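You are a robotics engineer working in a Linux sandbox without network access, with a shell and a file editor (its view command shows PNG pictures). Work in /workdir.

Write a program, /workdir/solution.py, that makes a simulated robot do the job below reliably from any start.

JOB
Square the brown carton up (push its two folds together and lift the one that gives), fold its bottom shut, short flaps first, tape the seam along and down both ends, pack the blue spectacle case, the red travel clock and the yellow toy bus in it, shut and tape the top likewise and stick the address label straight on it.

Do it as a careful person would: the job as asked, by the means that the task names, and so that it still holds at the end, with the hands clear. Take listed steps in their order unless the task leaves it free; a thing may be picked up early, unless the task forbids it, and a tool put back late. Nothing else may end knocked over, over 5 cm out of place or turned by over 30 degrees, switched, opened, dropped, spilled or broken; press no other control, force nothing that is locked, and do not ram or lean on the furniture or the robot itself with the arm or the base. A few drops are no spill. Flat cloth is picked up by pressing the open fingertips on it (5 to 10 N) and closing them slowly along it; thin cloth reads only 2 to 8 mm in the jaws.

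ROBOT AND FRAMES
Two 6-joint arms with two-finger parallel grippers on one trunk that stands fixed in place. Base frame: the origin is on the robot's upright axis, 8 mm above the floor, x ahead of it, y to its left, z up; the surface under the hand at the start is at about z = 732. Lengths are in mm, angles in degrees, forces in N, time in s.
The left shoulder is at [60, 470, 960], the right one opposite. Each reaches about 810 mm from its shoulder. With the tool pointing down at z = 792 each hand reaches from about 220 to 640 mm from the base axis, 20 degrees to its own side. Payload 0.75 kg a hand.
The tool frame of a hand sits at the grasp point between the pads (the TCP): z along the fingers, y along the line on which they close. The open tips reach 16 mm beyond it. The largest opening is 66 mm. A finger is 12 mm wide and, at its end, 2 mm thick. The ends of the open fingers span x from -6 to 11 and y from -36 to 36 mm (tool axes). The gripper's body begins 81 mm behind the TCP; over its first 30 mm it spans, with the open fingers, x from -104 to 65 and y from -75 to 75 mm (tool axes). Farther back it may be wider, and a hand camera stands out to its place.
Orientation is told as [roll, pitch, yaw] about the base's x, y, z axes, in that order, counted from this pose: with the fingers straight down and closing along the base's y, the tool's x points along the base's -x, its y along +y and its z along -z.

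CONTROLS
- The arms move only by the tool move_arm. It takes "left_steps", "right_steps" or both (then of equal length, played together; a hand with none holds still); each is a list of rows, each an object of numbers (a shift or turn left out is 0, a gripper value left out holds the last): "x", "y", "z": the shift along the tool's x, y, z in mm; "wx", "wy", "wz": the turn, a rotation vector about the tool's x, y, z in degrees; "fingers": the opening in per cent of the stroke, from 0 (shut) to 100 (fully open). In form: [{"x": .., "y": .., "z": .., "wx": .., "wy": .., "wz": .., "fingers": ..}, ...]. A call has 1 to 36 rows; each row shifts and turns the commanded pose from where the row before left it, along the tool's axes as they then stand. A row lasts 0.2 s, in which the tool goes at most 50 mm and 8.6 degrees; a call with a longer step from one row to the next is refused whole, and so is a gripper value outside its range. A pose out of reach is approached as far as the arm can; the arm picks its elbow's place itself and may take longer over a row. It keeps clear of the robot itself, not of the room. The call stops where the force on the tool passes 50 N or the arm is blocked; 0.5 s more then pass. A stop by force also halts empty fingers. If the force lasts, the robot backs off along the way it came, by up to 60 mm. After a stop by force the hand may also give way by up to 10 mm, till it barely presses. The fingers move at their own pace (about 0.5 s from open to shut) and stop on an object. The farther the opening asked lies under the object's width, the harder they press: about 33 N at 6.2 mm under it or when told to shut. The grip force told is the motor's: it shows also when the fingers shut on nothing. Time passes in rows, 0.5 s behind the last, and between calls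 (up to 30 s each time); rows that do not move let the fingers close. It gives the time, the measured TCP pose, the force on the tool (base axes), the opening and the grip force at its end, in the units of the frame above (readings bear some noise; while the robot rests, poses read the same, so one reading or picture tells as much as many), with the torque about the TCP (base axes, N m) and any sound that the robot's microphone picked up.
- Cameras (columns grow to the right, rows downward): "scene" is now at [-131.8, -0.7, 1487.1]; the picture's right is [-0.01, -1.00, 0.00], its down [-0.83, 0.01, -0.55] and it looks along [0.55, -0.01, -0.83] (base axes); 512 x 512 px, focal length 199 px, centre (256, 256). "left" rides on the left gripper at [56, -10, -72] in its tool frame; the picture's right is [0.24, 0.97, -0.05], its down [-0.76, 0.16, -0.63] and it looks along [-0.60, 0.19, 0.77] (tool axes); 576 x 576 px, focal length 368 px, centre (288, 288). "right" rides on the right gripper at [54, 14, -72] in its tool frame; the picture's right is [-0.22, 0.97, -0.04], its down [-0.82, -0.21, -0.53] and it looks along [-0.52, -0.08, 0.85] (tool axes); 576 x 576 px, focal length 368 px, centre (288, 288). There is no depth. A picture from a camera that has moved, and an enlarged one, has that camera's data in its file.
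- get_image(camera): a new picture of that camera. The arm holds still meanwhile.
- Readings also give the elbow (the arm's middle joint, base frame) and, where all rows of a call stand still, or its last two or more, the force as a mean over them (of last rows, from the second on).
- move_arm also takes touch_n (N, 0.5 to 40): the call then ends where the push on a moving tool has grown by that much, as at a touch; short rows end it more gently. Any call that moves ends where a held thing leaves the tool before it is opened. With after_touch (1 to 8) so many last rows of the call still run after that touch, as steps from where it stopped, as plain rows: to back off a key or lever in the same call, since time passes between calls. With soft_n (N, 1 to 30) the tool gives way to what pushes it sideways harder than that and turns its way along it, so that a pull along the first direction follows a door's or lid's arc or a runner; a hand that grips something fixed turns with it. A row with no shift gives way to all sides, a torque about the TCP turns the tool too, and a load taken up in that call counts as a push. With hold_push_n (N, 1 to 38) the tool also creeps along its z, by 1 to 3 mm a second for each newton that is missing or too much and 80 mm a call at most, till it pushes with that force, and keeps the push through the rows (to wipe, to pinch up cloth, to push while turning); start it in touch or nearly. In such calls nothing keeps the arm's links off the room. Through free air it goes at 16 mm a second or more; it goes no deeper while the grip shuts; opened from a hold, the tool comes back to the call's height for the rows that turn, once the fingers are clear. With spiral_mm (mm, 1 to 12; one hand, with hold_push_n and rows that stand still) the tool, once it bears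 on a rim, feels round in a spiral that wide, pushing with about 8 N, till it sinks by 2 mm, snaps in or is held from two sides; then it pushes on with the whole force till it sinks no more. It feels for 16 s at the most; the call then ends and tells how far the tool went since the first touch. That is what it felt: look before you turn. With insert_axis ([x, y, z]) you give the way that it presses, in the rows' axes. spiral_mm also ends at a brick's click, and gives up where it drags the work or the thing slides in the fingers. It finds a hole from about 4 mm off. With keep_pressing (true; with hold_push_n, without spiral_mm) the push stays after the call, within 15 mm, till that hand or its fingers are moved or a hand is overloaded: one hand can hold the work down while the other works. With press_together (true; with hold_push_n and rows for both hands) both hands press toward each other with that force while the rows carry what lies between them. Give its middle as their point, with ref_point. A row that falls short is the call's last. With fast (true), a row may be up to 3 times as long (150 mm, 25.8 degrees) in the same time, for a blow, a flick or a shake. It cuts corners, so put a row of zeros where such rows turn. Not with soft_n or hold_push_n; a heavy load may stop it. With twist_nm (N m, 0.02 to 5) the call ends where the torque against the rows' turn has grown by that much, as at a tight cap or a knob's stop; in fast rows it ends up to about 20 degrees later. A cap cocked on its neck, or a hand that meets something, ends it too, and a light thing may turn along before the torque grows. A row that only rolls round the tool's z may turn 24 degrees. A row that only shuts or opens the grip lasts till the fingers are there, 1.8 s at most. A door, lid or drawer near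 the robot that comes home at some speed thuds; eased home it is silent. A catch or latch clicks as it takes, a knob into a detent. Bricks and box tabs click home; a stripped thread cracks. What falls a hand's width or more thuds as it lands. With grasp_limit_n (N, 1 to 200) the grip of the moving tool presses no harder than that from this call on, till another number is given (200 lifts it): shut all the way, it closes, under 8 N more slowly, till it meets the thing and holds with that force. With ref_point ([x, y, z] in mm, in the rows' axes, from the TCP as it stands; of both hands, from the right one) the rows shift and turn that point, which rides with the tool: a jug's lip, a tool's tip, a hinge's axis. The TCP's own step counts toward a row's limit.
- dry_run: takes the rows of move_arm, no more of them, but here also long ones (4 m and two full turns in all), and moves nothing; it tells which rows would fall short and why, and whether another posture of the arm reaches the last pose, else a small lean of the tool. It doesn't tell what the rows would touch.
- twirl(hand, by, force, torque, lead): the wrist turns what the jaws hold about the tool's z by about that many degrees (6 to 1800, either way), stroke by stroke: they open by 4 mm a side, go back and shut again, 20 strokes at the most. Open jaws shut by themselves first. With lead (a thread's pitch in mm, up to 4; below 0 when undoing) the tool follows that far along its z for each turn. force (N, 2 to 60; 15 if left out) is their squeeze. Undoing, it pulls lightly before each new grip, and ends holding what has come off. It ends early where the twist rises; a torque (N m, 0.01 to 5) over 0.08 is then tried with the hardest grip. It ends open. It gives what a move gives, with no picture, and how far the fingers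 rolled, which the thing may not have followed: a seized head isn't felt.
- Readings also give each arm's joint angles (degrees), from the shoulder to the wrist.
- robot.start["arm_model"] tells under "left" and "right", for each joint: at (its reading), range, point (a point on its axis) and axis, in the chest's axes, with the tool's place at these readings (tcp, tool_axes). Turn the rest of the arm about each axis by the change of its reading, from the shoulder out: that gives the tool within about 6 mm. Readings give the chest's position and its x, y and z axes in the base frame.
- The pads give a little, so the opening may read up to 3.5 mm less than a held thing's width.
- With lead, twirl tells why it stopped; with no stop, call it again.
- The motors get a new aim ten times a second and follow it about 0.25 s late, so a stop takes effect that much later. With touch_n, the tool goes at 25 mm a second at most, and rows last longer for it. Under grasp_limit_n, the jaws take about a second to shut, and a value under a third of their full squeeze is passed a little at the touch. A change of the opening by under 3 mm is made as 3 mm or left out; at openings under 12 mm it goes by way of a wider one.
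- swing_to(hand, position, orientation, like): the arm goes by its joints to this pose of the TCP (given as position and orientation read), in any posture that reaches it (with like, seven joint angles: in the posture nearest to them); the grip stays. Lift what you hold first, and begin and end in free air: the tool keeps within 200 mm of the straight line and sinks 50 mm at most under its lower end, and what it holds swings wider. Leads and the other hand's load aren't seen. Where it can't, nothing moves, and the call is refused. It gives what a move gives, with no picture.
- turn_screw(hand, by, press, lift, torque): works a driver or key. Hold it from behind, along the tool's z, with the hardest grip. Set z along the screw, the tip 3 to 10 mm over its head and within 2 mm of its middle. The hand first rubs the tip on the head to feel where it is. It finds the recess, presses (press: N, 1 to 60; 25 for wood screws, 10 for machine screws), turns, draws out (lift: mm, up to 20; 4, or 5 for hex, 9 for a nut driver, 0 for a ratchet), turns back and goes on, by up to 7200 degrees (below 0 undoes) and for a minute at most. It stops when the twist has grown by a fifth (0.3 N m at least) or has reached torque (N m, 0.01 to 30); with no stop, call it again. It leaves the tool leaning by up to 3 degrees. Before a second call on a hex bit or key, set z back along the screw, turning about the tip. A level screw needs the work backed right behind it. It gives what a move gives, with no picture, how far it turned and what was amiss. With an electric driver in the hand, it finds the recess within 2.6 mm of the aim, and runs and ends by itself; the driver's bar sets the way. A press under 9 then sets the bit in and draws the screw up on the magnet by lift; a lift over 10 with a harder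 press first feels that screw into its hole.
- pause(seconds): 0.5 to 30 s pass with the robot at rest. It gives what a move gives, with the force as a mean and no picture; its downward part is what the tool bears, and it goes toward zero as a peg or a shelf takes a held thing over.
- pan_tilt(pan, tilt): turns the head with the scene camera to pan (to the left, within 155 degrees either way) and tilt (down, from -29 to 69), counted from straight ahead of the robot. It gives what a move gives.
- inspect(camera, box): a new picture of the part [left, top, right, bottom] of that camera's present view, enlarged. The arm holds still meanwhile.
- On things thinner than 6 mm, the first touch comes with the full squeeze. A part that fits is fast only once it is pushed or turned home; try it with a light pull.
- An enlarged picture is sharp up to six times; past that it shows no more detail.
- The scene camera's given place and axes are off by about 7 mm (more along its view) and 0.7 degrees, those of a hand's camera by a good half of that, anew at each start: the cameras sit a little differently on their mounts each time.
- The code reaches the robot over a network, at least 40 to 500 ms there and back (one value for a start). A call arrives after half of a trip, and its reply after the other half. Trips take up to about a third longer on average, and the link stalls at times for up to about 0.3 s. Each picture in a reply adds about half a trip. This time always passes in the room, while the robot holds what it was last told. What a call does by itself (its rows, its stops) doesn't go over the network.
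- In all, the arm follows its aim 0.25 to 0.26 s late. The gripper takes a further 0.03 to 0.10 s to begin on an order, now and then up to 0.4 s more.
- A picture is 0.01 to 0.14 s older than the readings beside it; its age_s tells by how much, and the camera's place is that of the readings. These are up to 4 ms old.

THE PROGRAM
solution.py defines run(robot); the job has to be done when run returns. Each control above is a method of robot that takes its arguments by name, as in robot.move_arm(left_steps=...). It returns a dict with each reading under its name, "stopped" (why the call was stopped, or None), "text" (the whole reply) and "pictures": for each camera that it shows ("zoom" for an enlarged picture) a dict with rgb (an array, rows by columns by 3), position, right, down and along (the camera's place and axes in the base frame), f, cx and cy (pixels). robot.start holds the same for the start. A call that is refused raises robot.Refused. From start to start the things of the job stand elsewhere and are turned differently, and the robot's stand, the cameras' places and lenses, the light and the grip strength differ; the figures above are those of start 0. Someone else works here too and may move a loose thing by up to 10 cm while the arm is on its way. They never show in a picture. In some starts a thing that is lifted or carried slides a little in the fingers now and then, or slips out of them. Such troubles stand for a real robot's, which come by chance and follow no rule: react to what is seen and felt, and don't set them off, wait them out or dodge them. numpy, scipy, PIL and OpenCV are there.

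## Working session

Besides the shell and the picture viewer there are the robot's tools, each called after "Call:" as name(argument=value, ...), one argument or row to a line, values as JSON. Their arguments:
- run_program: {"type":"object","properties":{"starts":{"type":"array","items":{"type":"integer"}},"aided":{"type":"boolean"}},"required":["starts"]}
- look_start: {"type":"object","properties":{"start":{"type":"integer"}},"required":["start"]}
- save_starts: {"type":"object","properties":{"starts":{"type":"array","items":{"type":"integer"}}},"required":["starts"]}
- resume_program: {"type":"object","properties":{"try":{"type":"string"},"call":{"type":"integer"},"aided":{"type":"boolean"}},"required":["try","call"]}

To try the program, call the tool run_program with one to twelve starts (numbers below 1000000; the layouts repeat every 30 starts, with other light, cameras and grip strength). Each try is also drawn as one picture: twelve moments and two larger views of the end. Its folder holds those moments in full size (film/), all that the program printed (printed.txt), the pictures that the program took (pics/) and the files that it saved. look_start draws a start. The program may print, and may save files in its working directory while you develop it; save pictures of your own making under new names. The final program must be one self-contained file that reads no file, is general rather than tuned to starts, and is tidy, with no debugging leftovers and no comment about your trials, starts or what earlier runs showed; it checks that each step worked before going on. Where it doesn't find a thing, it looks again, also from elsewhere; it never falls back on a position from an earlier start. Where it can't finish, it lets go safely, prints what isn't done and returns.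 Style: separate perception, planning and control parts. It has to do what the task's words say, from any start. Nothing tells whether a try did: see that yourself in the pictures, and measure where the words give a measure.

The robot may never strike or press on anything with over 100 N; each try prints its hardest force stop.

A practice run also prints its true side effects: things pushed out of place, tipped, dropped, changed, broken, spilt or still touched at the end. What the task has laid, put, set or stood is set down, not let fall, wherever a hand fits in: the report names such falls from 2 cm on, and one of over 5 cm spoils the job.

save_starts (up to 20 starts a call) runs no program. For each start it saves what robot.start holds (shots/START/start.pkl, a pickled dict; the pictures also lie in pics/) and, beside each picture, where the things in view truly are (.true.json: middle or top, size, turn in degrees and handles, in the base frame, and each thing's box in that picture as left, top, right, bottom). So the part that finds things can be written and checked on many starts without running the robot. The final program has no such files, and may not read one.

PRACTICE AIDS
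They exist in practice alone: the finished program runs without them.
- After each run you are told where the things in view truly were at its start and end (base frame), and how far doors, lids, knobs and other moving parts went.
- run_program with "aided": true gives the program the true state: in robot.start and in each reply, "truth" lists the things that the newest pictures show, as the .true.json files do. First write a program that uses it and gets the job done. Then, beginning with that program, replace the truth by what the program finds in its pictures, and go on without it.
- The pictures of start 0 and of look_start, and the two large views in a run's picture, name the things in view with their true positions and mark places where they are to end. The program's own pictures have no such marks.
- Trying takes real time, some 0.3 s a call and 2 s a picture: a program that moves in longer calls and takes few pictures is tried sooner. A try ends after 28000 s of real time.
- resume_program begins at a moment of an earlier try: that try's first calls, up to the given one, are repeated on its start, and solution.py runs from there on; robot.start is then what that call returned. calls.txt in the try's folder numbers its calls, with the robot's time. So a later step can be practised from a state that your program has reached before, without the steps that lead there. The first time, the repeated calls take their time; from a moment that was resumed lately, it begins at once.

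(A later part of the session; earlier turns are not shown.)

```bash
cd /workdir && python3 - <<'E'
import sys; sys.path.insert(0,'dev')
from sub import *
sub('c_','''    def _tip_heights(self, errors):''','''    def touch(self, side, q):
        """Take in a touch from above. One that lies well over the others was on some thing, and is left out."""
        self.touches.append((side, q))
        heights = self._tip_heights(self.errors)
        self.touches = list(itertools.compress(self.touches, heights < heights.min() + 15))
        self.solve()

    def _tip_heights(self, errors):''')
between('n_',"        first = 8 if self.rig.calibration.touches","    def get_ready",'''        pose, first = plan.option[0], 8 if self.rig.calibration.touches else 28
        self.travel(side, pose.shifted(75 * UP), 0)
        if self.rig.move(step=5, touch_n=15, **{side: pose.shifted(first * UP)}):
            for height in range(first - 4, -60, -4):
                before = arm.tip[2]
                self.rig.move(**{side: pose.shifted(height * UP)})
                if before - arm.tip[2] < 1.5 and arm.shortfall[2] < -3.5:
                    self.rig.calibration.touch(side, arm.q_read)
                    break
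        self.rig.move(**{side: pose.shifted(75 * UP)})

''')
E
for s in 22 6; do echo == $s; grep -n "gun\|PRINT\|thud\|left the" runs/071_start$s/log.txt | tail -32 | cut -c1-150; done
```

```text
== 22
97:#126 !! move_arm stopped in row 1 (left hand): the held thing left the tool; the commanded pose is now the measured one []
119:found tape gun ([446, -453, 769], 55, np.float64(1.16))
124:#157 !! move_arm stopped in row 5 (right hand): the held thing left the tool; the commanded pose is now the measured one []
125:#157 take_gun R [445,-492,836] sf[0,0,0] F[1,-1,-1] w0
128:PRINT Once more, since the right hand has missed or lost what it was to hold.
130:found tape gun ([446, -454, 769], 57, np.float64(1.14))
135:#167 take_gun R [444,-496,859] sf[-1,1,0] F[0,0,-6] w22
136:#168 !! move_arm stopped in row 36 (right hand): the held thing left the tool; the commanded pose is now the measured one ['heard: thud']
139:PRINT Once more, since the right hand has missed or lost what it was to hold.
141:found tape gun ([590, -403, 769], 64, np.float64(0.84))
147:PRINT Once more, since a finger came down on the tape gun.
149:found tape gun ([600, -404, 769], 64, np.float64(0.83))
156:PRINT Once more, since the right hand has missed or lost what it was to hold.
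158:found tape gun ([595, -400, 769], 63, np.float64(0.83))
164:PRINT Once more, since a finger came down on the tape gun.
166:found tape gun ([593, -399, 769], 65, np.float64(0.82))
173:PRINT Once more, since the right hand has missed or lost what it was to hold.
175:found tape gun ([589, -394, 769], 64, np.float64(0.83))
181:PRINT Once more, since a finger came down on the tape gun.
183:found tape gun ([589, -393, 769], 65, np.float64(0.83))
196:    self.wield_gun()
200:<run_path>.Trouble: a finger came down on the tape gun
202:PRINT FAILED tape_bottom #214 Trouble('a finger came down on the tape gun')
== 6
131:found tape gun ([597, -270, 760], -120, np.float64(1.03))
136:#160 take_gun R [604,-216,849] sf[-1,-3,-4] F[0,0,-6] w22
142:PRINT Once more, since the tape gun had to be laid ready.
144:found tape gun ([458, -518, 760], 38, np.float64(1.14))
149:#173 take_gun R [443,-557,851] sf[-1,2,-1] F[1,1,-6] w22
150:#175 t=475 view look_at_gun<<lambda> bbf=46 btf=7 bw=89 fbf=46 lbf=87 rbf=87 rw=91 [384.0, -145.0, 855.0] -39.0 90
151:gun [5.8, -0.4, -2.0, -0.3, 0.5, -1.3] 1.08 (0.47802195663527297, 763.3195801992512)
178:#198 t=548 view look_at_gun<<lambda> bbf=89 btf=7 bw=89 fbf=90 lbf=90 lw=91 rw=91 [384.0, -144.0, 855.0] -39.0 90
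179:gun [2.0, -0.3, 0.6, 0.0, 1.7, -3.0] 1.06 (0.47891122448644463, 717.6806372018046)
180:#199 !! move_arm stopped in row 10 (right hand): the held thing left the tool; the commanded pose is now the measured one []
183:PRINT Once more, since the right hand has missed or lost what it was to hold.
185:found tape gun None
187:found tape gun ([591, -242, 760], -158, np.float64(0.99))
192:#210 !! move_arm stopped in row 6 (right hand): the held thing left the tool; the commanded pose is now the measured one []
193:#210 take_gun R [633,-200,868] sf[0,0,0] F[-5,-2,0] w0
196:PRINT Once more, since the right hand has missed or lost what it was to hold.
198:found tape gun None
200:found tape gun None
202:found tape gun None
204:found tape gun None
206:found tape gun None
208:found tape gun None
210:found tape gun None
212:found tape gun None
214:found tape gun ([615, -182, 760], -144, np.float64(1.05))
222:    self.put_gun_back()
226:  File "solution.py", line 2628, in put_gun_back
227:    self.move_gun(home.pose)
229:  File "solution.py", line 2591, in move_gun
230:    raise Trouble('the tape gun is out of reach')
231:<run_path>.Trouble: the tape gun is out of reach
233:PRINT FAILED tape_bottom #233 Trouble('the tape gun is out of reach')
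```

```bash
cd /workdir/dev; cat > t1.py <<'E'
import lib
from lib import *
ims=[]
for run,pat in (('071_start22','p*look_for.png'),('071_start6','p*look_for.png'),('071_start6','p*look_at_gun.png'),('071_start6','p*hand.png')):
    last=None
    for f in sorted(glob.glob(f'/workdir/runs/{run}/{pat}')):
        p=load_pic(f); T=p.d['truth'].get('red tape gun')
        if not T or (last is not None and norm(vec(*T['centre'])-last)<15): continue
        last=vec(*T['centre']); print(run,os.path.basename(f),{k:v for k,v in T.items() if k not in('name','box')},round(p.d['table'])); ims.append(crop(p,last,200,380))
montage(ims,4)
E
OMP_NUM_THREADS=1 python3 t1.py
```

```text
071_start22 p152_look_for.png {'centre': [445.0, -460.0, 768.0], 'size': [307.0, 125.0, 58.0], 'yaw': 57.0, 'tilt': 0, 'foot_top_z': [739.0, 797.0], 'handles': [[408.0, -548.0, 768.0]]} 741
071_start6 p168_look_for.png {'centre': [460.0, -520.0, 763.0], 'size': [307.0, 125.0, 58.0], 'yaw': 39.0, 'tilt': 0, 'foot_top_z': [734.0, 792.0], 'handles': [[399.0, -593.0, 763.0]]} 732
071_start6 p175_look_at_gun.png {'centre': [601.0, -222.0, 1053.0], 'size': [307.0, 125.0, 58.0], 'yaw': 136.0, 'tilt': 91, 'foot_top_z': [894.0, 1212.0], 'handles': [[595.0, -218.0, 1148.0]]} 732
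071_start6 p233_hand.png {'centre': [627.0, -173.0, 763.0], 'size': [307.0, 125.0, 58.0], 'yaw': -147.0, 'tilt': 0, 'foot_top_z': [734.0, 792.0], 'handles': [[695.0, -107.0, 763.0]]} 732
```

View /workdir/tmp/m.png

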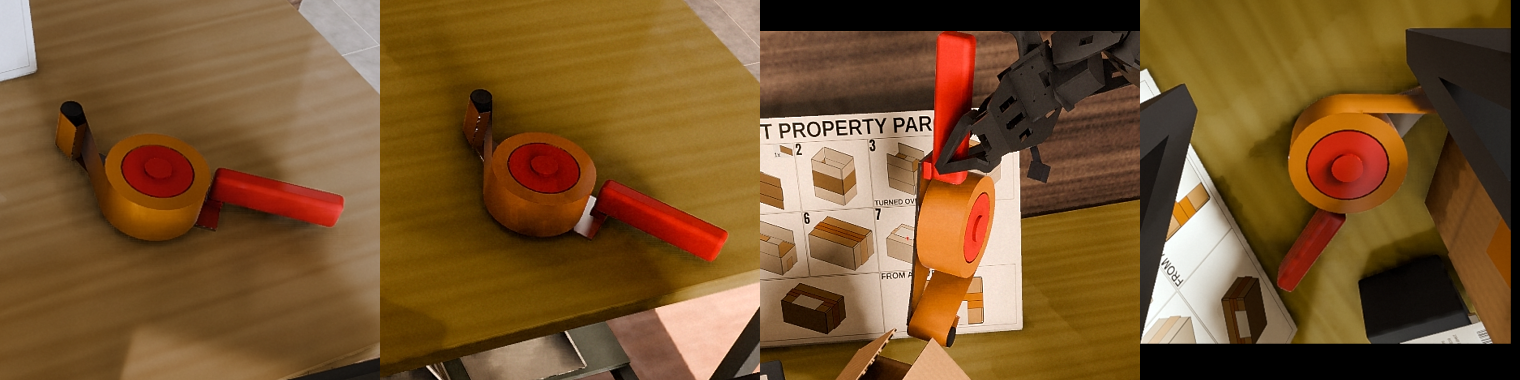

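```bash
cd /workdir/dev; cat > t1.py <<'E'
import lib
from lib import *
ims=[]
fs=sorted(glob.glob(f'/workdir/runs/071_start22/p*look_for.png'))
for f in (fs[-6],fs[-1]):
    p=load_pic(f); print(f,p.d['truth'].get('red tape gun')); ims.append(crop(p,vec(590,-400,780),180,500))
for f in sorted(glob.glob(f'/workdir/runs/071_start22/p*.pkl'))[-14:]:
    T=pickle.load(open(f,'rb'))['truth'].get('red tape gun')
    if T: print(f,T)
p=load_pic('/workdir/runs/071_start6/p233_hand.png'); ims.append(crop(p,vec(627,-173,763),150,500))
montage(ims,3)
E
OMP_NUM_THREADS=1 python3 t1.py; ls ../runs/071_start22/film
```

```text
/workdir/runs/071_start22/p173_look_for.png None
/workdir/runs/071_start22/p210_look_for.png None
/workdir/runs/071_start22/p162_look_for.pkl {'name': 'red tape gun', 'centre': [446.0, -462.0, 768.0], 'size': [307.0, 125.0, 58.0], 'yaw': 59.0, 'tilt': 0, 'foot_top_z': [739.0, 797.0], 'handles': [[413.0, -551.0, 768.0]]}
/workdir/runs/071_start22/p164_is_gone.pkl {'name': 'red tape gun', 'centre': [446.0, -462.0, 768.0], 'size': [307.0, 125.0, 58.0], 'yaw': 59.0, 'tilt': 0, 'foot_top_z': [739.0, 797.0], 'handles': [[413.0, -551.0, 768.0]]}
/workdir/runs/071_start22/p175_is_gone.pkl {'name': 'red tape gun', 'centre': [604.0, -417.0, 789.0], 'size': [307.0, 125.0, 58.0], 'yaw': 70.0, 'tilt': 90, 'foot_top_z': [675.0, 902.0], 'handles': [[572.0, -505.0, 771.0]]}
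/workdir/runs/071_start22/p182_is_gone.pkl {'name': 'red tape gun', 'centre': [609.0, -416.0, 789.0], 'size': [307.0, 125.0, 58.0], 'yaw': 71.0, 'tilt': 90, 'foot_top_z': [675.0, 902.0], 'handles': [[578.0, -504.0, 771.0]]}
/workdir/runs/071_start22/p190_is_gone.pkl {'name': 'red tape gun', 'centre': [608.0, -414.0, 789.0], 'size': [307.0, 125.0, 58.0], 'yaw': 69.0, 'tilt': 90, 'foot_top_z': [675.0, 902.0], 'handles': [[575.0, -502.0, 771.0]]}
/workdir/runs/071_start22/p197_is_gone.pkl {'name': 'red tape gun', 'centre': [606.0, -412.0, 789.0], 'size': [307.0, 125.0, 58.0], 'yaw': 70.0, 'tilt': 90, 'foot_top_z': [675.0, 902.0], 'handles': [[574.0, -500.0, 771.0]]}
/workdir/runs/071_start22/p205_is_gone.pkl {'name': 'red tape gun', 'centre': [603.0, -409.0, 789.0], 'size': [307.0, 125.0, 58.0], 'yaw': 68.0, 'tilt': 90, 'foot_top_z': [675.0, 902.0], 'handles': [[569.0, -496.0, 771.0]]}
/workdir/runs/071_start22/p212_is_gone.pkl {'name': 'red tape gun', 'centre': [602.0, -408.0, 789.0], 'size': [307.0, 125.0, 58.0], 'yaw': 70.0, 'tilt': 90, 'foot_top_z': [675.0, 902.0], 'handles': [[570.0, -495.0, 771.0]]}
00_0s.png
01_25s.png
02_49s.png
03_76s.png
04_101s.png
05_144s.png
06_177s.png
07_224s.png
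08_283s.png
09_359s.png
10_449s.png
11_533s.png
```

View /workdir/tmp/m.png

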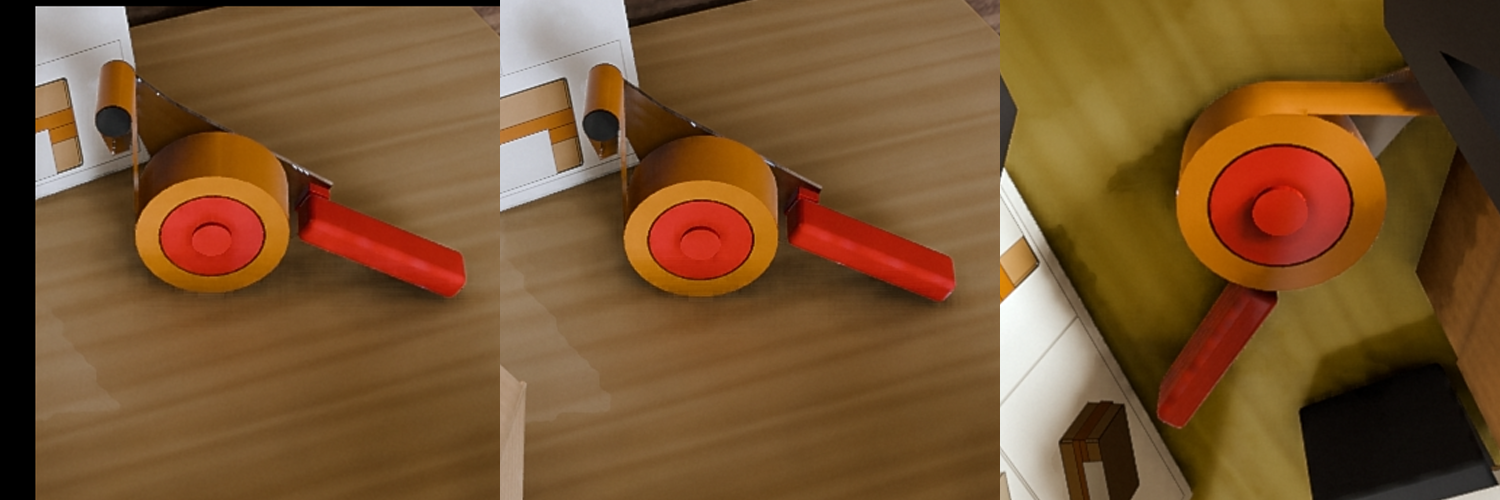

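```bash
cd /workdir && sed -n '/^def from_above/,/^def plan_touch/p' src/i_*.py; sed -n '/^def plan_drag/,$p' src/i_*.py | head -20; sed -n '114,148p' src/a_*.py; cat dev/sim.py dev/stubs.py | cut -c1-220
```

```text
def from_above(pose):
    return [pose.shifted(65 * UP), pose]


def plan_touch(scene, side, near):
def plan_drag(side, start, end, boxes):
    """Poses for a hand that comes down on something, slides it from frame to frame under its fingertips and rises."""
    radial = heading((start.p + end.p) / 2 - Kinematics(side).shoulder)
    spots = [start.p + 30 * UP, *np.linspace(start.p, end.p, 4), end.p + 25 * UP]
    return Room(side, boxes, 0).choose([tip_pose(spot, tool_axes(radial - SIDES[side] * turn, lean, roll)) for spot in spots]
                                       for lean, turn, roll in around((20, 30, 10, 40, 50), (30, 0, -30), (0, 60, -60)))


def item_grasp(thing, lean, cant=0.0):
    """The tool's pose, in an item's frame, that takes it across its width."""
    axes = rot_x(cant) @ tool_axes(0, lean)
    height = max({CASE: 11.0, BUS: 20.0, CLOCK: 6.0}[thing.kind], 3 + 35 * abs(sin(cant)) + 5 * abs(sin(lean)))
    return tip_pose(height * UP + 9 * axes[:, 2] * (1, 1, 0), axes)


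def plan_item_grasp(scene, thing):
    """Any grasp, in the item's frame, with which the left hand can pick it up."""
    room = Room('left', scene.boxes(but=[thing.kind]) + [scene.carton.box, scene.top(12)])
    grasps = (thing.pose.inverse() @ alike.pose @ item_grasp(thing, *tilt)
              for tilt in around(either_way(40, 10), either_way(10, 10)) for alike in thing.turns())
class Box(namedtuple('Box', 'pose low high')):
    """A block, given by two opposite corners in a frame."""

    def corners(self):
        return self.pose.at(box_corners(self.low, self.high))

    def distance(self, points):
        """How far each point is from the block; negative inside it."""
        local = self.pose.local(points)
        beyond = np.maximum(self.low - local, local - self.high)
        return np.linalg.norm(np.maximum(beyond, 0), axis=-1) + np.minimum(beyond.max(-1), 0)


class Blocks:
    """Several boxes, to be tested against many points at once."""

    def __init__(self, boxes):
        self.axes = np.array([box.pose.R for box in boxes])
        self.middles = np.array([box.pose.at((box.low + box.high) / 2) for box in boxes])[:, None]
        self.halves = np.array([(box.high - box.low) / 2 for box in boxes])[:, None]

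    def gaps(self, points):
        """For each box, how far the nearest point is from it; negative if one is inside."""
        beyond = np.abs((points - self.middles) @ self.axes) - self.halves
        return (np.sqrt((np.maximum(beyond, 0) ** 2).sum(2)) + np.minimum(beyond.max(2), 0)).min(1)

    def hide(self, eye, points):
        """Which points lie behind a box, seen from an eye."""
        origin, rays = (eye - self.middles) @ self.axes, (points - eye) @ self.axes + 1e-9
        inset = np.sign(rays) * (self.halves - 0.3)
        enter, leave = ((-inset - origin) / rays).max(2), ((inset - origin) / rays).min(2)
        return (enter < np.minimum(leave, 1)).any(0)


def standing_box(pose, length, width, height):
"""kinematic dry run on the true layouts: sim.py STEPS STARTS [-v]"""
import sys,time,traceback,types; sys.path.insert(0,'/workdir/dev')
import lib
from lib import *
DB=pickle.load(open('/workdir/dev/db.pkl','rb')); V='-v' in sys.argv
SAID=[]
lib.log=print if V else (lambda *a:SAID.append(' '.join(map(str,a))) if a[0] in os.environ.get('SAY','').split() else None); lib.truth_line=lambda T:''; lib.print=lib.log
Kinematics.lead=lambda s,*a:np.zeros(6)
class Fake:
    class Refused(Exception): pass
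    def __init__(s,st):
        s.start=pickle.load(open(f'/workdir/shots/{st}/start.pkl','rb')); s.fresh={}; s.rows=0; s.notes=[]; s.z=DB[st]['z']
        s.q={h:six(s.start[h+'_joint angles']) for h in SIDES}; s.p={h:Kinematics(h).forward(s.q[h]) for h in SIDES}; s.w=dict.fromkeys(SIDES,66.); s.start=s.rep()
    def rep(s):
        r=dict(s.start); r['pictures']=dict.fromkeys(('zoom','scene'),s.start['pictures']['scene']); r['stopped']=None; r['text']='heard: rip\nheard: snap'
        for h in SIDES:
            p=Kinematics(h).forward(s.q[h]); p=p.shifted(UP*max(0,s.z-p.at(TIP)[2]))
            r[h+'_position']=list(p.p); r[h+'_orientation']=list(Rotation.from_matrix(p.R@TOOL_DOWN).as_euler('xyz',degrees=True)); r[h+'_joint angles']=np.insert(s.q[h],2,0); r[h+'_gripper_width']=s.w[h]
        return r
    def where(s): return '>'.join(f.name for f in traceback.extract_stack() if '_all' in f.filename and f.name not in ('move','attempts'))
    def put(s,h,p,near,jump):
        K=Kinematics(h); q=K.inverse(p,near); s.p[h]=p
        if K.margin(q)<-3: s.notes.append(f'REACH {h} {s.where()}'); lib.log('reach',f0(q))
        elif jump and np.abs(q-s.q[h]).max()>35: s.notes.append(f'JUMP {h} {s.where()}')
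        s.q[h]=q
    def swing_to(s,hand,position,orientation,like): s.put(hand,Pose(vec(*position),R_from_rpy(orientation)),six(like),False); return s.rep()
    def move_arm(s,**k):
        n=max(len(k.get(h+'_steps',[])) for h in SIDES); s.rows+=n+4
        for i in range(n):
            hs=[h for h in SIDES if h+'_steps' in k]
            for h in hs:
                r=k[h+'_steps'][i]; s.put(h,s.p[h]@Pose(vec(*[r.get(a,0) for a in 'xyz']),from_rotvec([r.get('w'+a,0) for a in 'xyz'])),s.q[h],True)
                if 'fingers' in r: s.w[h]=r['fingers']*.66
            if s.job.scene.things and i%2==(n-1)%2:
                for h in hs:
                    o=Kinematics(OTHER[h]); qo=s.q[OTHER[h]]; g=Room(h,s.job.scene.fixtures()+hand_boxes(o.forward(qo))[:4]+o.links(qo),s.w[h]).gaps(s.q[h])
                    if g.min()<2 and not (g.argmin()==2 and 'take_label' in s.where()): s.notes.append(f"HIT {h} {'leaflet feeder label plate baseL baseR rail motor bracket camera upper fore'.split()[g.argmin()]} {s.wher
        return s.rep()
    def inspect(s,**k): return {'pictures':s.rep()['pictures']}
    get_image=inspect
    def __getattr__(s,n): return lambda **k:s.rep()
lib._move=Rig.move
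for a in sys.argv[3:]:
    if a.endswith('.py'): exec(open(a).read(),vars(lib))
def make(st):
    job=Job(Fake(st)); job.rig.robot.job=job; d=DB[st]; sc=job.scene; z=d['z']
    def survey():
        for n,v in d.items():
            if n.isupper(): k=getattr(lib,n); sc.things[k]=Thing(k,upright(v[0],v[1],z,v[2]),vec(v[3],v[3],v[4]),0)
        sc.carton=Carton.flat(upright(*d['carton'][:2],z,d['carton'][2]))
    def look(guess,**k): sc.carton=guess; return guess
    sc.survey=survey; sc.look_for=lambda k,*a,**kw:sc.things[k]; sc.look_at_carton=look
    c=job.rig.calibration; c.table=z; c.see_fingers=lambda *a:True; c.solve=lambda:None
    job.rig.turn_head(0,0); survey()
    exec(open('/workdir/dev/stubs.py').read(),{**vars(lib),'job':job,'sc':sc})
    return job
def one(st):
    SAID.clear(); job=make(st); t=time.time(); names=sys.argv[1].split(','); out=''
    if ':' in names[0]:
        N=[n for n,_ in Job.STEPS]; lo,hi=names[0].split(':'); names=N[N.index(lo) if lo else 0:N.index(hi)+1 if hi else None]
    if names[0]!='get_ready': [job.rig.swing(h,PARKED[h]) for h in SIDES]
    for n in names:
        try: (getattr(job,n) if hasattr(job,n) else lambda:getattr(lib,n)(job))(); lib.log('==',n,f0(job.scene.carton.base.p[:2]),round(job.scene.carton.base.yaw))
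        except Trouble as e: out=f'TROUBLE {e} @'+'>'.join(f.name for f in traceback.extract_tb(e.__traceback__)[1:] if f.name!='attempts'); break
    c=job.scene.carton.base
    return f'{st} {time.time()-t:.0f}s sim{job.rig.robot.rows*.2:.0f} {f0([*c.p[:2],c.yaw])} {" ".join(SAID)} {out} '+'; '.join(dict.fromkeys(job.rig.robot.notes))
if __name__=='__main__':
    import multiprocessing as mp
    S=range(30) if sys.argv[2]=='all' else eval(sys.argv[2]+',')
    for r in (map(one,S) if V else mp.Pool(2).imap(one,S)): print(r,flush=True)
job.check_hold=lambda *a:True
sc.look_at_gun=lambda g:g
sc.seam_is_taped=lambda:True
sc.look_at_label=lambda g:Thing(LABEL,g,np.ones(3),1)
def _mk():
    done=set(); rel=job.release
    def release(side,w):
        if side=='left' and sc.carton.box.distance(job.arms['left'].tip)<0: done.add(job.held[side][0])
        rel(side,w)
    job.release=release; sc.is_packed=lambda k:k in done
_mk()
sc.is_gone=lambda k:False
sc.right_end_is_taped=lambda p:True
job.rig.hand_view=lambda s:None
sc.look_at_label=lambda g:g
```

```bash
cd /workdir && for s in 0 12 3 6; do echo == $s; grep "^gun\|roll_along\|PRINT Once more, since the roller\|heard" runs/071_start$s/log.txt | sed 's/!! move_arm//; s/roll_along R//; s/ w2[0-9]//; s/(0\.\(..\)[0-9]*, \([0-9]*\)[.0-9]*)/q.\1 \2/' | head -22 | cut -c1-90; done
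```

```text
== 0
gun [3.0, 3.8, 1.0, 0.0, 10.8, 0.5] 0.88 q.36 582
#128  [514,-221,1035] sf[10,-17,2] F[0,-2,-6]
#129  [515,-222,1034] sf[10,-17,3] F[3,-3,-6]
#130  [515,-221,1068] sf[10,-17,0] F[1,-1,-7]
#131   ['heard: rip']
#131  [515,-221,1065] sf[9,-17,3] F[4,-3,-7]
#132  [486,-200,1073] sf[-12,20,23] F[7,-3,-3]
PRINT Once more, since the roller has left its way.
#133   ['heard: rip']
#134   ['heard: snap']
gun [-1.6, 3.0, 0.4, -1.4, 0.0, 4.0] 1.01 q.52 602
#144   ['heard: rip']
#144  [520,-230,1035] sf[3,-5,1] F[4,-3,-6]
#145   ['heard: rip']
#145  [520,-230,1066] sf[2,-5,1] F[3,-3,-6]
#146   ['heard: rip']
#146  [488,-206,1074] sf[-16,28,21] F[7,-5,-3]
PRINT Once more, since the roller has left its way.
#147   ['heard: rip']
#148   ['heard: snap']
gun [-0.4, -0.3, 0.0, 0.0, 0.3, -0.8] 1.05 q.51 626
#159   ['heard: rip']
== 12
gun [-9.0, 2.2, 0.0, -3.0, 4.0, 3.5] 0.84 q.40 602
#145  [516,-186,1035] sf[6,-8,0] F[4,-2,-6]
#146  [514,-184,1034] sf[8,-10,1] F[4,-3,-6]
#147  [513,-183,1068] sf[9,-11,-2] F[4,-1,-6]
#148   ['heard: rip, rip']
#148  [512,-183,1066] sf[9,-11,1] F[4,-2,-6]
#149   ['heard: rip']
#149  [475,-169,1071] sf[-13,22,23] F[8,-4,-4]
PRINT Once more, since the roller has left its way.
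#151   ['heard: rip, snap']
gun [8.0, 0.4, -1.2, 0.8, -1.7, -1.4] 1.02 q.48 658
#161  [516,-188,1043] sf[6,-7,0] F[3,-3,-5]
#162   ['heard: rip']
#162  [515,-185,1043] sf[7,-10,1] F[5,-3,-7]
#163   ['heard: rip']
#163  [514,-183,1075] sf[8,-12,0] F[4,-2,-6]
#164   ['heard: rip']
#164  [476,-170,1080] sf[-15,22,23] F[8,-3,-2]
PRINT Once more, since the roller has left its way.
#165   ['heard: rip']
#166   ['heard: snap']
gun [5.4, 0.4, 0.4, 0.4, 2.0, 2.4] 1.05 q.48 650
== 3
gun [2.0, -0.8, 1.0, 2.6, 6.8, -1.0] 1.01 q.52 649
#156   ['heard: rip']
#156  [522,-232,1037] sf[1,-3,2] F[3,-4,-6]
#157   ['heard: rip']
#157  [521,-231,1069] sf[2,-3,1] F[3,-4,-7]
#158   ['heard: rip, rip']
#158  [474,-182,1094] sf[-2,4,5] F[2,0,5]
#159   ['heard: rip, rip']
#159  [443,-146,1095] sf[-3,4,4] F[1,0,4]
#163   ['heard: rip, rip, rip']
#163  [379,-77,1097] sf[-2,5,4] F[-1,-2,3]
#164   ['heard: rip, rip, rip']
#164  [315,-2,1087] sf[-4,3,4] F[0,-3,3]
#165   ['heard: rip, rip']
#165  [260,67,1007] sf[-12,5,-1] F[-4,4,-2]
#166  [259,67,982] sf[-11,6,-1] F[-3,5,-2]
#167  [262,66,982] sf[-14,6,-1] F[-4,5,-2]
#170   ['heard: snap']
gun [6.6, -2.4, 1.0, 0.4, 5.7, -2.3] 0.95 q.49 671
== 6
gun [5.8, -0.4, -2.0, -0.3, 0.5, -1.3] 1.08 q.47 763
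#182   ['heard: rip']
#182  [568,-189,1042] sf[2,-4,-1] F[5,-4,-6]
#183   ['heard: rip']
#183  [566,-189,1075] sf[4,-3,-3] F[3,-3,-5]
#184   ['heard: rip, rip']
#184  [511,-149,1094] sf[-1,5,6] F[2,0,5]
#185   ['heard: rip']
#185  [474,-117,1095] sf[-1,4,6] F[3,1,4]
#189   ['heard: rip, rip']
#189  [399,-57,1096] sf[0,4,6] F[-1,-2,3]
#190   ['heard: rip, rip, rip']
#190  [322,6,1086] sf[1,5,6] F[0,-3,2]
#191   ['heard: rip, rip']
#191  [253,68,1008] sf[-5,4,-2] F[-6,4,-2]
#192   ['heard: rip']
#192  [253,68,983] sf[-5,3,-2] F[-5,4,-2]
#193   ['heard: snap']
gun [2.0, -0.3, 0.6, 0.0, 1.7, -3.0] 1.06 q.47 717
```

```bash
cd /workdir/dev; cat > gunfit.py <<'E'
from cp import *
import time
lib.log=lambda *a:OUT.append(a[1:])
def one(f):
    global OUT; OUT=[]
    run=f.split('/')[-2]; n=int(os.path.basename(f)[1:4]); j=load_job(run,n-1); p=load_pic(f); j.scene.view=lambda *a:p
    arm=j.arms['right']; g=arm.pose@j.gun_seats[0].inverse(); t=time.time(); r=j.scene.look_at_gun(g); t=time.time()-t
    im=p.rgb.copy(); im[p.hidden]=im[p.hidden]*0.6+(0,0,60)
    draw(im,p,Thing(GUN,g,np.ones(3),0).lines(p),(0,255,255))
    if r: draw(im,p,Thing(GUN,r,np.ones(3),0).lines(p))
    T=p.d['truth'].get('red tape gun'); e=''
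    if T and r: e=f"err handle {f0(r.at((59,0,29))-T['handles'][0])} centre {f0(r.at((153,20,29))-T['centre'])} | guess {f0(g.at((59,0,29))-T['handles'][0])} {f0(g.at((153,20,29))-T['centre'])}"
    return f'{run} {n} {OUT[-1][0]} {OUT[-1][1]} {t:.1f}s {e}',im[:,100:420]
import multiprocessing as mp
ims=[]
for o,im in mp.Pool(2).imap(one,sorted(f for a in sys.argv[1:] for f in glob.glob(f'/workdir/runs/{a}_look_at_gun.png'))): print(o); ims.append(im)
montage(ims[:5],5)
E
OMP_NUM_THREADS=1 python3 gunfit.py '071_start0/p1[2-4]*' '071_start12/p1[0-5]*' '071_start3/p15*' '071_start6/*'
```

```text
071_start0 122 [3.0, 3.8, 1.0, 0.0, 10.8, 0.5] 0.88 0.2s err handle [12, -1, -3] centre [0, 7, -8] | guess [17, 7, 1] [-9, 5, -5]
071_start0 138 [-1.6, 3.0, 0.4, -1.4, 0.0, 4.0] 1.01 0.3s err handle [11, -2, -3] centre [4, 2, -5] | guess [12, -2, -4] [-1, 7, -8]
071_start12 139 [-9.0, 2.2, 0.0, -3.0, 4.0, 3.5] 0.84 0.2s err handle [3, -7, 6] centre [-2, -2, 4] | guess [4, -4, -2] [-9, -1, -6]
071_start12 155 [8.0, 0.4, -1.2, 0.8, -1.7, -1.4] 1.02 0.3s err handle [5, -6, -1] centre [-3, -2, -3] | guess [3, -7, 7] [-2, -2, 6]
071_start3 150 [2.0, -0.8, 1.0, 2.6, 6.8, -1.0] 1.01 0.2s err handle [4, 4, -10] centre [6, 5, -10] | guess [9, 8, -7] [4, 1, -8]
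071_start6 175 [5.8, -0.4, -2.0, -0.3, 0.5, -1.3] 1.08 0.3s err handle [4, -5, -11] centre [5, -5, -12] | guess [3, -7, -6] [5, -9, -6]
071_start6 198 [2.0, -0.3, 0.6, 0.0, 1.7, -3.0] 1.06 0.2s err handle [2, -6, -11] centre [4, -5, -12] | guess [2, -3, -9] [6, -8, -9]
```

View /workdir/tmp/m.png

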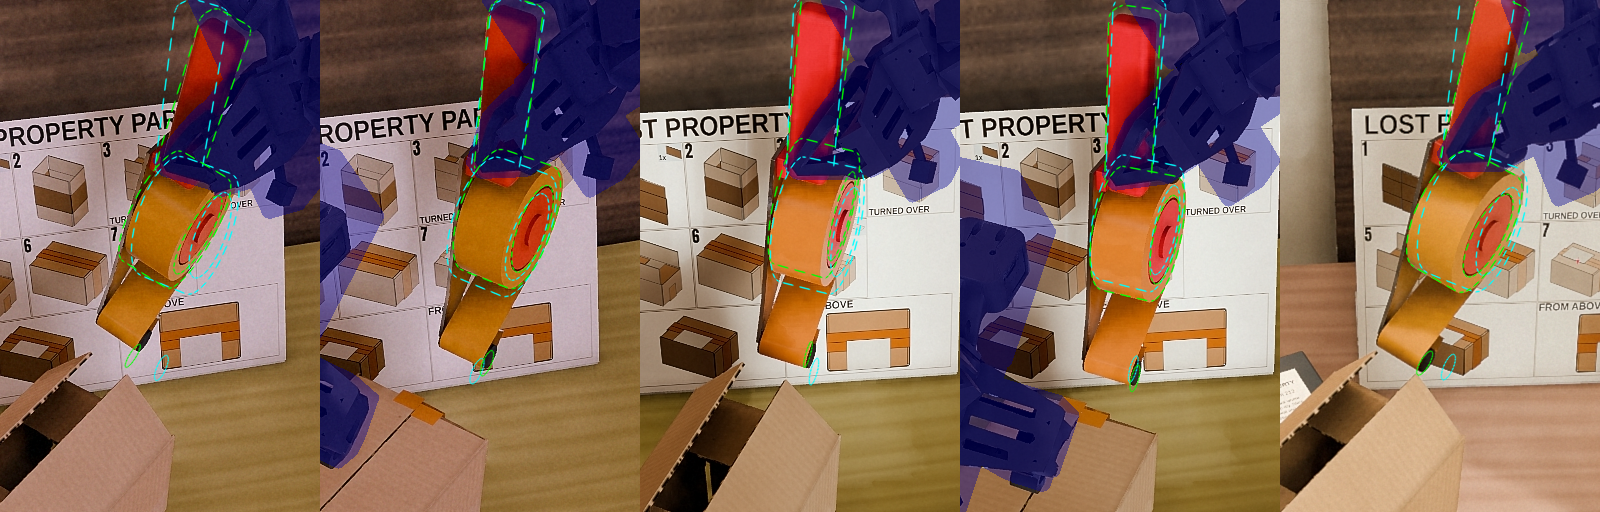

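```bash
cd /workdir && cp -r src tmp/src_ctx10a && python3 - <<'E'
import sys; sys.path.insert(0,'dev')
from sub import *
# ---------------- perception
sub('e_','''        self.spacing = float(np.clip(norm(self.high - self.low) / 22, 5, 30))
''','''        self.spacing = float(np.clip(norm(self.high - self.low) / 22, 5, 30))
        self.parts = [np.vstack(solids)]
''')
between('e_',"ROLLER = vec(293","LABEL_LENGTH, LABEL_WIDTH",'')
sub('e_','''

class Thing(''','''ROLLER, ROLLER_RADIUS = vec(293, -30, 31), 13.0
HUB, GUN_GRIP = vec(184, 29, 56), vec(105, 0, 29)


class Gun(Kind):
    """The tape gun as it rests on one of its sides. In its own frame x runs from the handle to the roller."""

    def __init__(self, axes):
        solids = [drum(*HUB[:2], 38, 56), drum(*HUB[:2], 53.5, 6, 55), drum(*ROLLER[:2], 12.5, 6, 56),
                  rounded_block((0, -13, 11), (127, 13, 47), 6), box_corners((120, -20, 0), (280, 10, 58))]
        self.rest = Pose(-(np.vstack(solids) @ axes[2]).min() * UP, axes)
        red = np.vstack([grid((20, 60, 100), (0,), (34,)), drum(*HUB[:2], 25, 56)[::5]])
        super().__init__('tape gun', [self.rest.at(solid) for solid in solids[:-1]], {'red': self.rest.at(red)},
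                         np.arange(-180, 180, 6), 0.75)
        self.parts = [self.rest.at(solid) for solid in solids[1:]]
        self.handle_width = np.abs(axes[1]) @ (0, 26, 36)


GUNS = GUN, GUN_ON_FACE, *GUNS_ON_EDGE = [Gun(rot_y(-slope) @ rot_x(roll))
                                          for slope, roll in ((0, 0), (0, 180), (22, -90), (6, 90))]


class Thing(''')
between('e_',"        if self.kind is not GUN:","    @property\n    def middle",'''        return [Box(self.pose, part.min(0) * self.stretch * (1, 1, 0), part.max(0) * self.stretch) for part in self.kind.parts]

''')
sub('g_','''        thing = self._masked(Finder(picture, near), kind).find(kind, self.places(near, reach, 5))
''','''        finder, places = self._masked(Finder(picture, near), kind), self.places(near, reach, 5)
        found = [finder.find(each, places) for each in (GUNS if kind is GUN else [kind])]
        log('fits', [each and round(each.score, 2) for each in found])
        thing = max(filter(None, found), key=lambda each: each.score, default=None)
''')
between('g_',"        start = max((vec(0, 0, 0, 0, turn, 0)","        log('gun'",'''        starts = [(judge(vec(x, 0, z, 0, turn, 0), 0), x, 0, z, 0, turn, 0)
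                  for x, z, turn in grid(steps(18, 6), steps(8, 8), steps(48, 2))]
        values, score = max((climb(judge, start, (4, 3, 4, 3, 3, 2)) for start in distinct(starts, 3, 8)),
                            key=lambda fit: fit[1])
''')
sub('g_',"(60, 30, 60, 25, 400, 25)","(90, 20, 60, 15, 400, 15)")
E
cd dev; sed -i 's/j.gun_seats\[0\].inverse/j.gun_seats[1].inverse/' gunfit.py; OMP_NUM_THREADS=1 python3 gunfit.py '071_start0/p1[2-4]*' '071_start12/p1[0-5]*' '071_start3/p15*' '071_start6/*'
```

```text
071_start0 122 [-9.0, 1.0, 6.4, -0.4, 10.8, 0.5] 0.93 1.5s err handle [7, -4, 9] centre [-5, 5, 5] | guess [17, 7, 1] [-9, 5, -5]
071_start0 138 [-6.0, 0.8, 6.0, -0.4, 10.2, 1.5] 0.94 1.6s err handle [8, -2, 6] centre [-4, 6, 3] | guess [17, 7, -2] [-9, 5, -4]
071_start12 139 [-17.0, 0.1, 0.0, -2.0, 2.0, 0.2] 0.85 1.7s err handle [5, -6, 14] centre [-6, -1, 11] | guess [4, -4, -2] [-9, -1, -6]
071_start12 155 [-2.6, 0.8, -0.6, -1.5, 2.2, 1.0] 0.98 1.6s err handle [4, -6, 1] centre [-6, -1, -1] | guess [4, -5, -2] [-10, -2, -4]
071_start3 150 [3.6, 0.8, 0.0, 1.8, 7.2, 0.5] 0.97 1.7s err handle [4, 5, -11] centre [9, 4, -11] | guess [9, 8, -7] [4, 1, -8]
071_start6 175 [6.4, 0.0, -2.0, -0.3, 0.7, -0.7] 1.05 1.5s err handle [3, -5, -12] centre [6, -6, -13] | guess [3, -7, -6] [5, -9, -6]
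071_start6 198 [13.2, -0.1, -2.0, 0.0, 4.0, -0.1] 1.01 1.8s err handle [-1, -4, -16] centre [8, -6, -16] | guess [0, -4, -3] [6, -11, -3]
```

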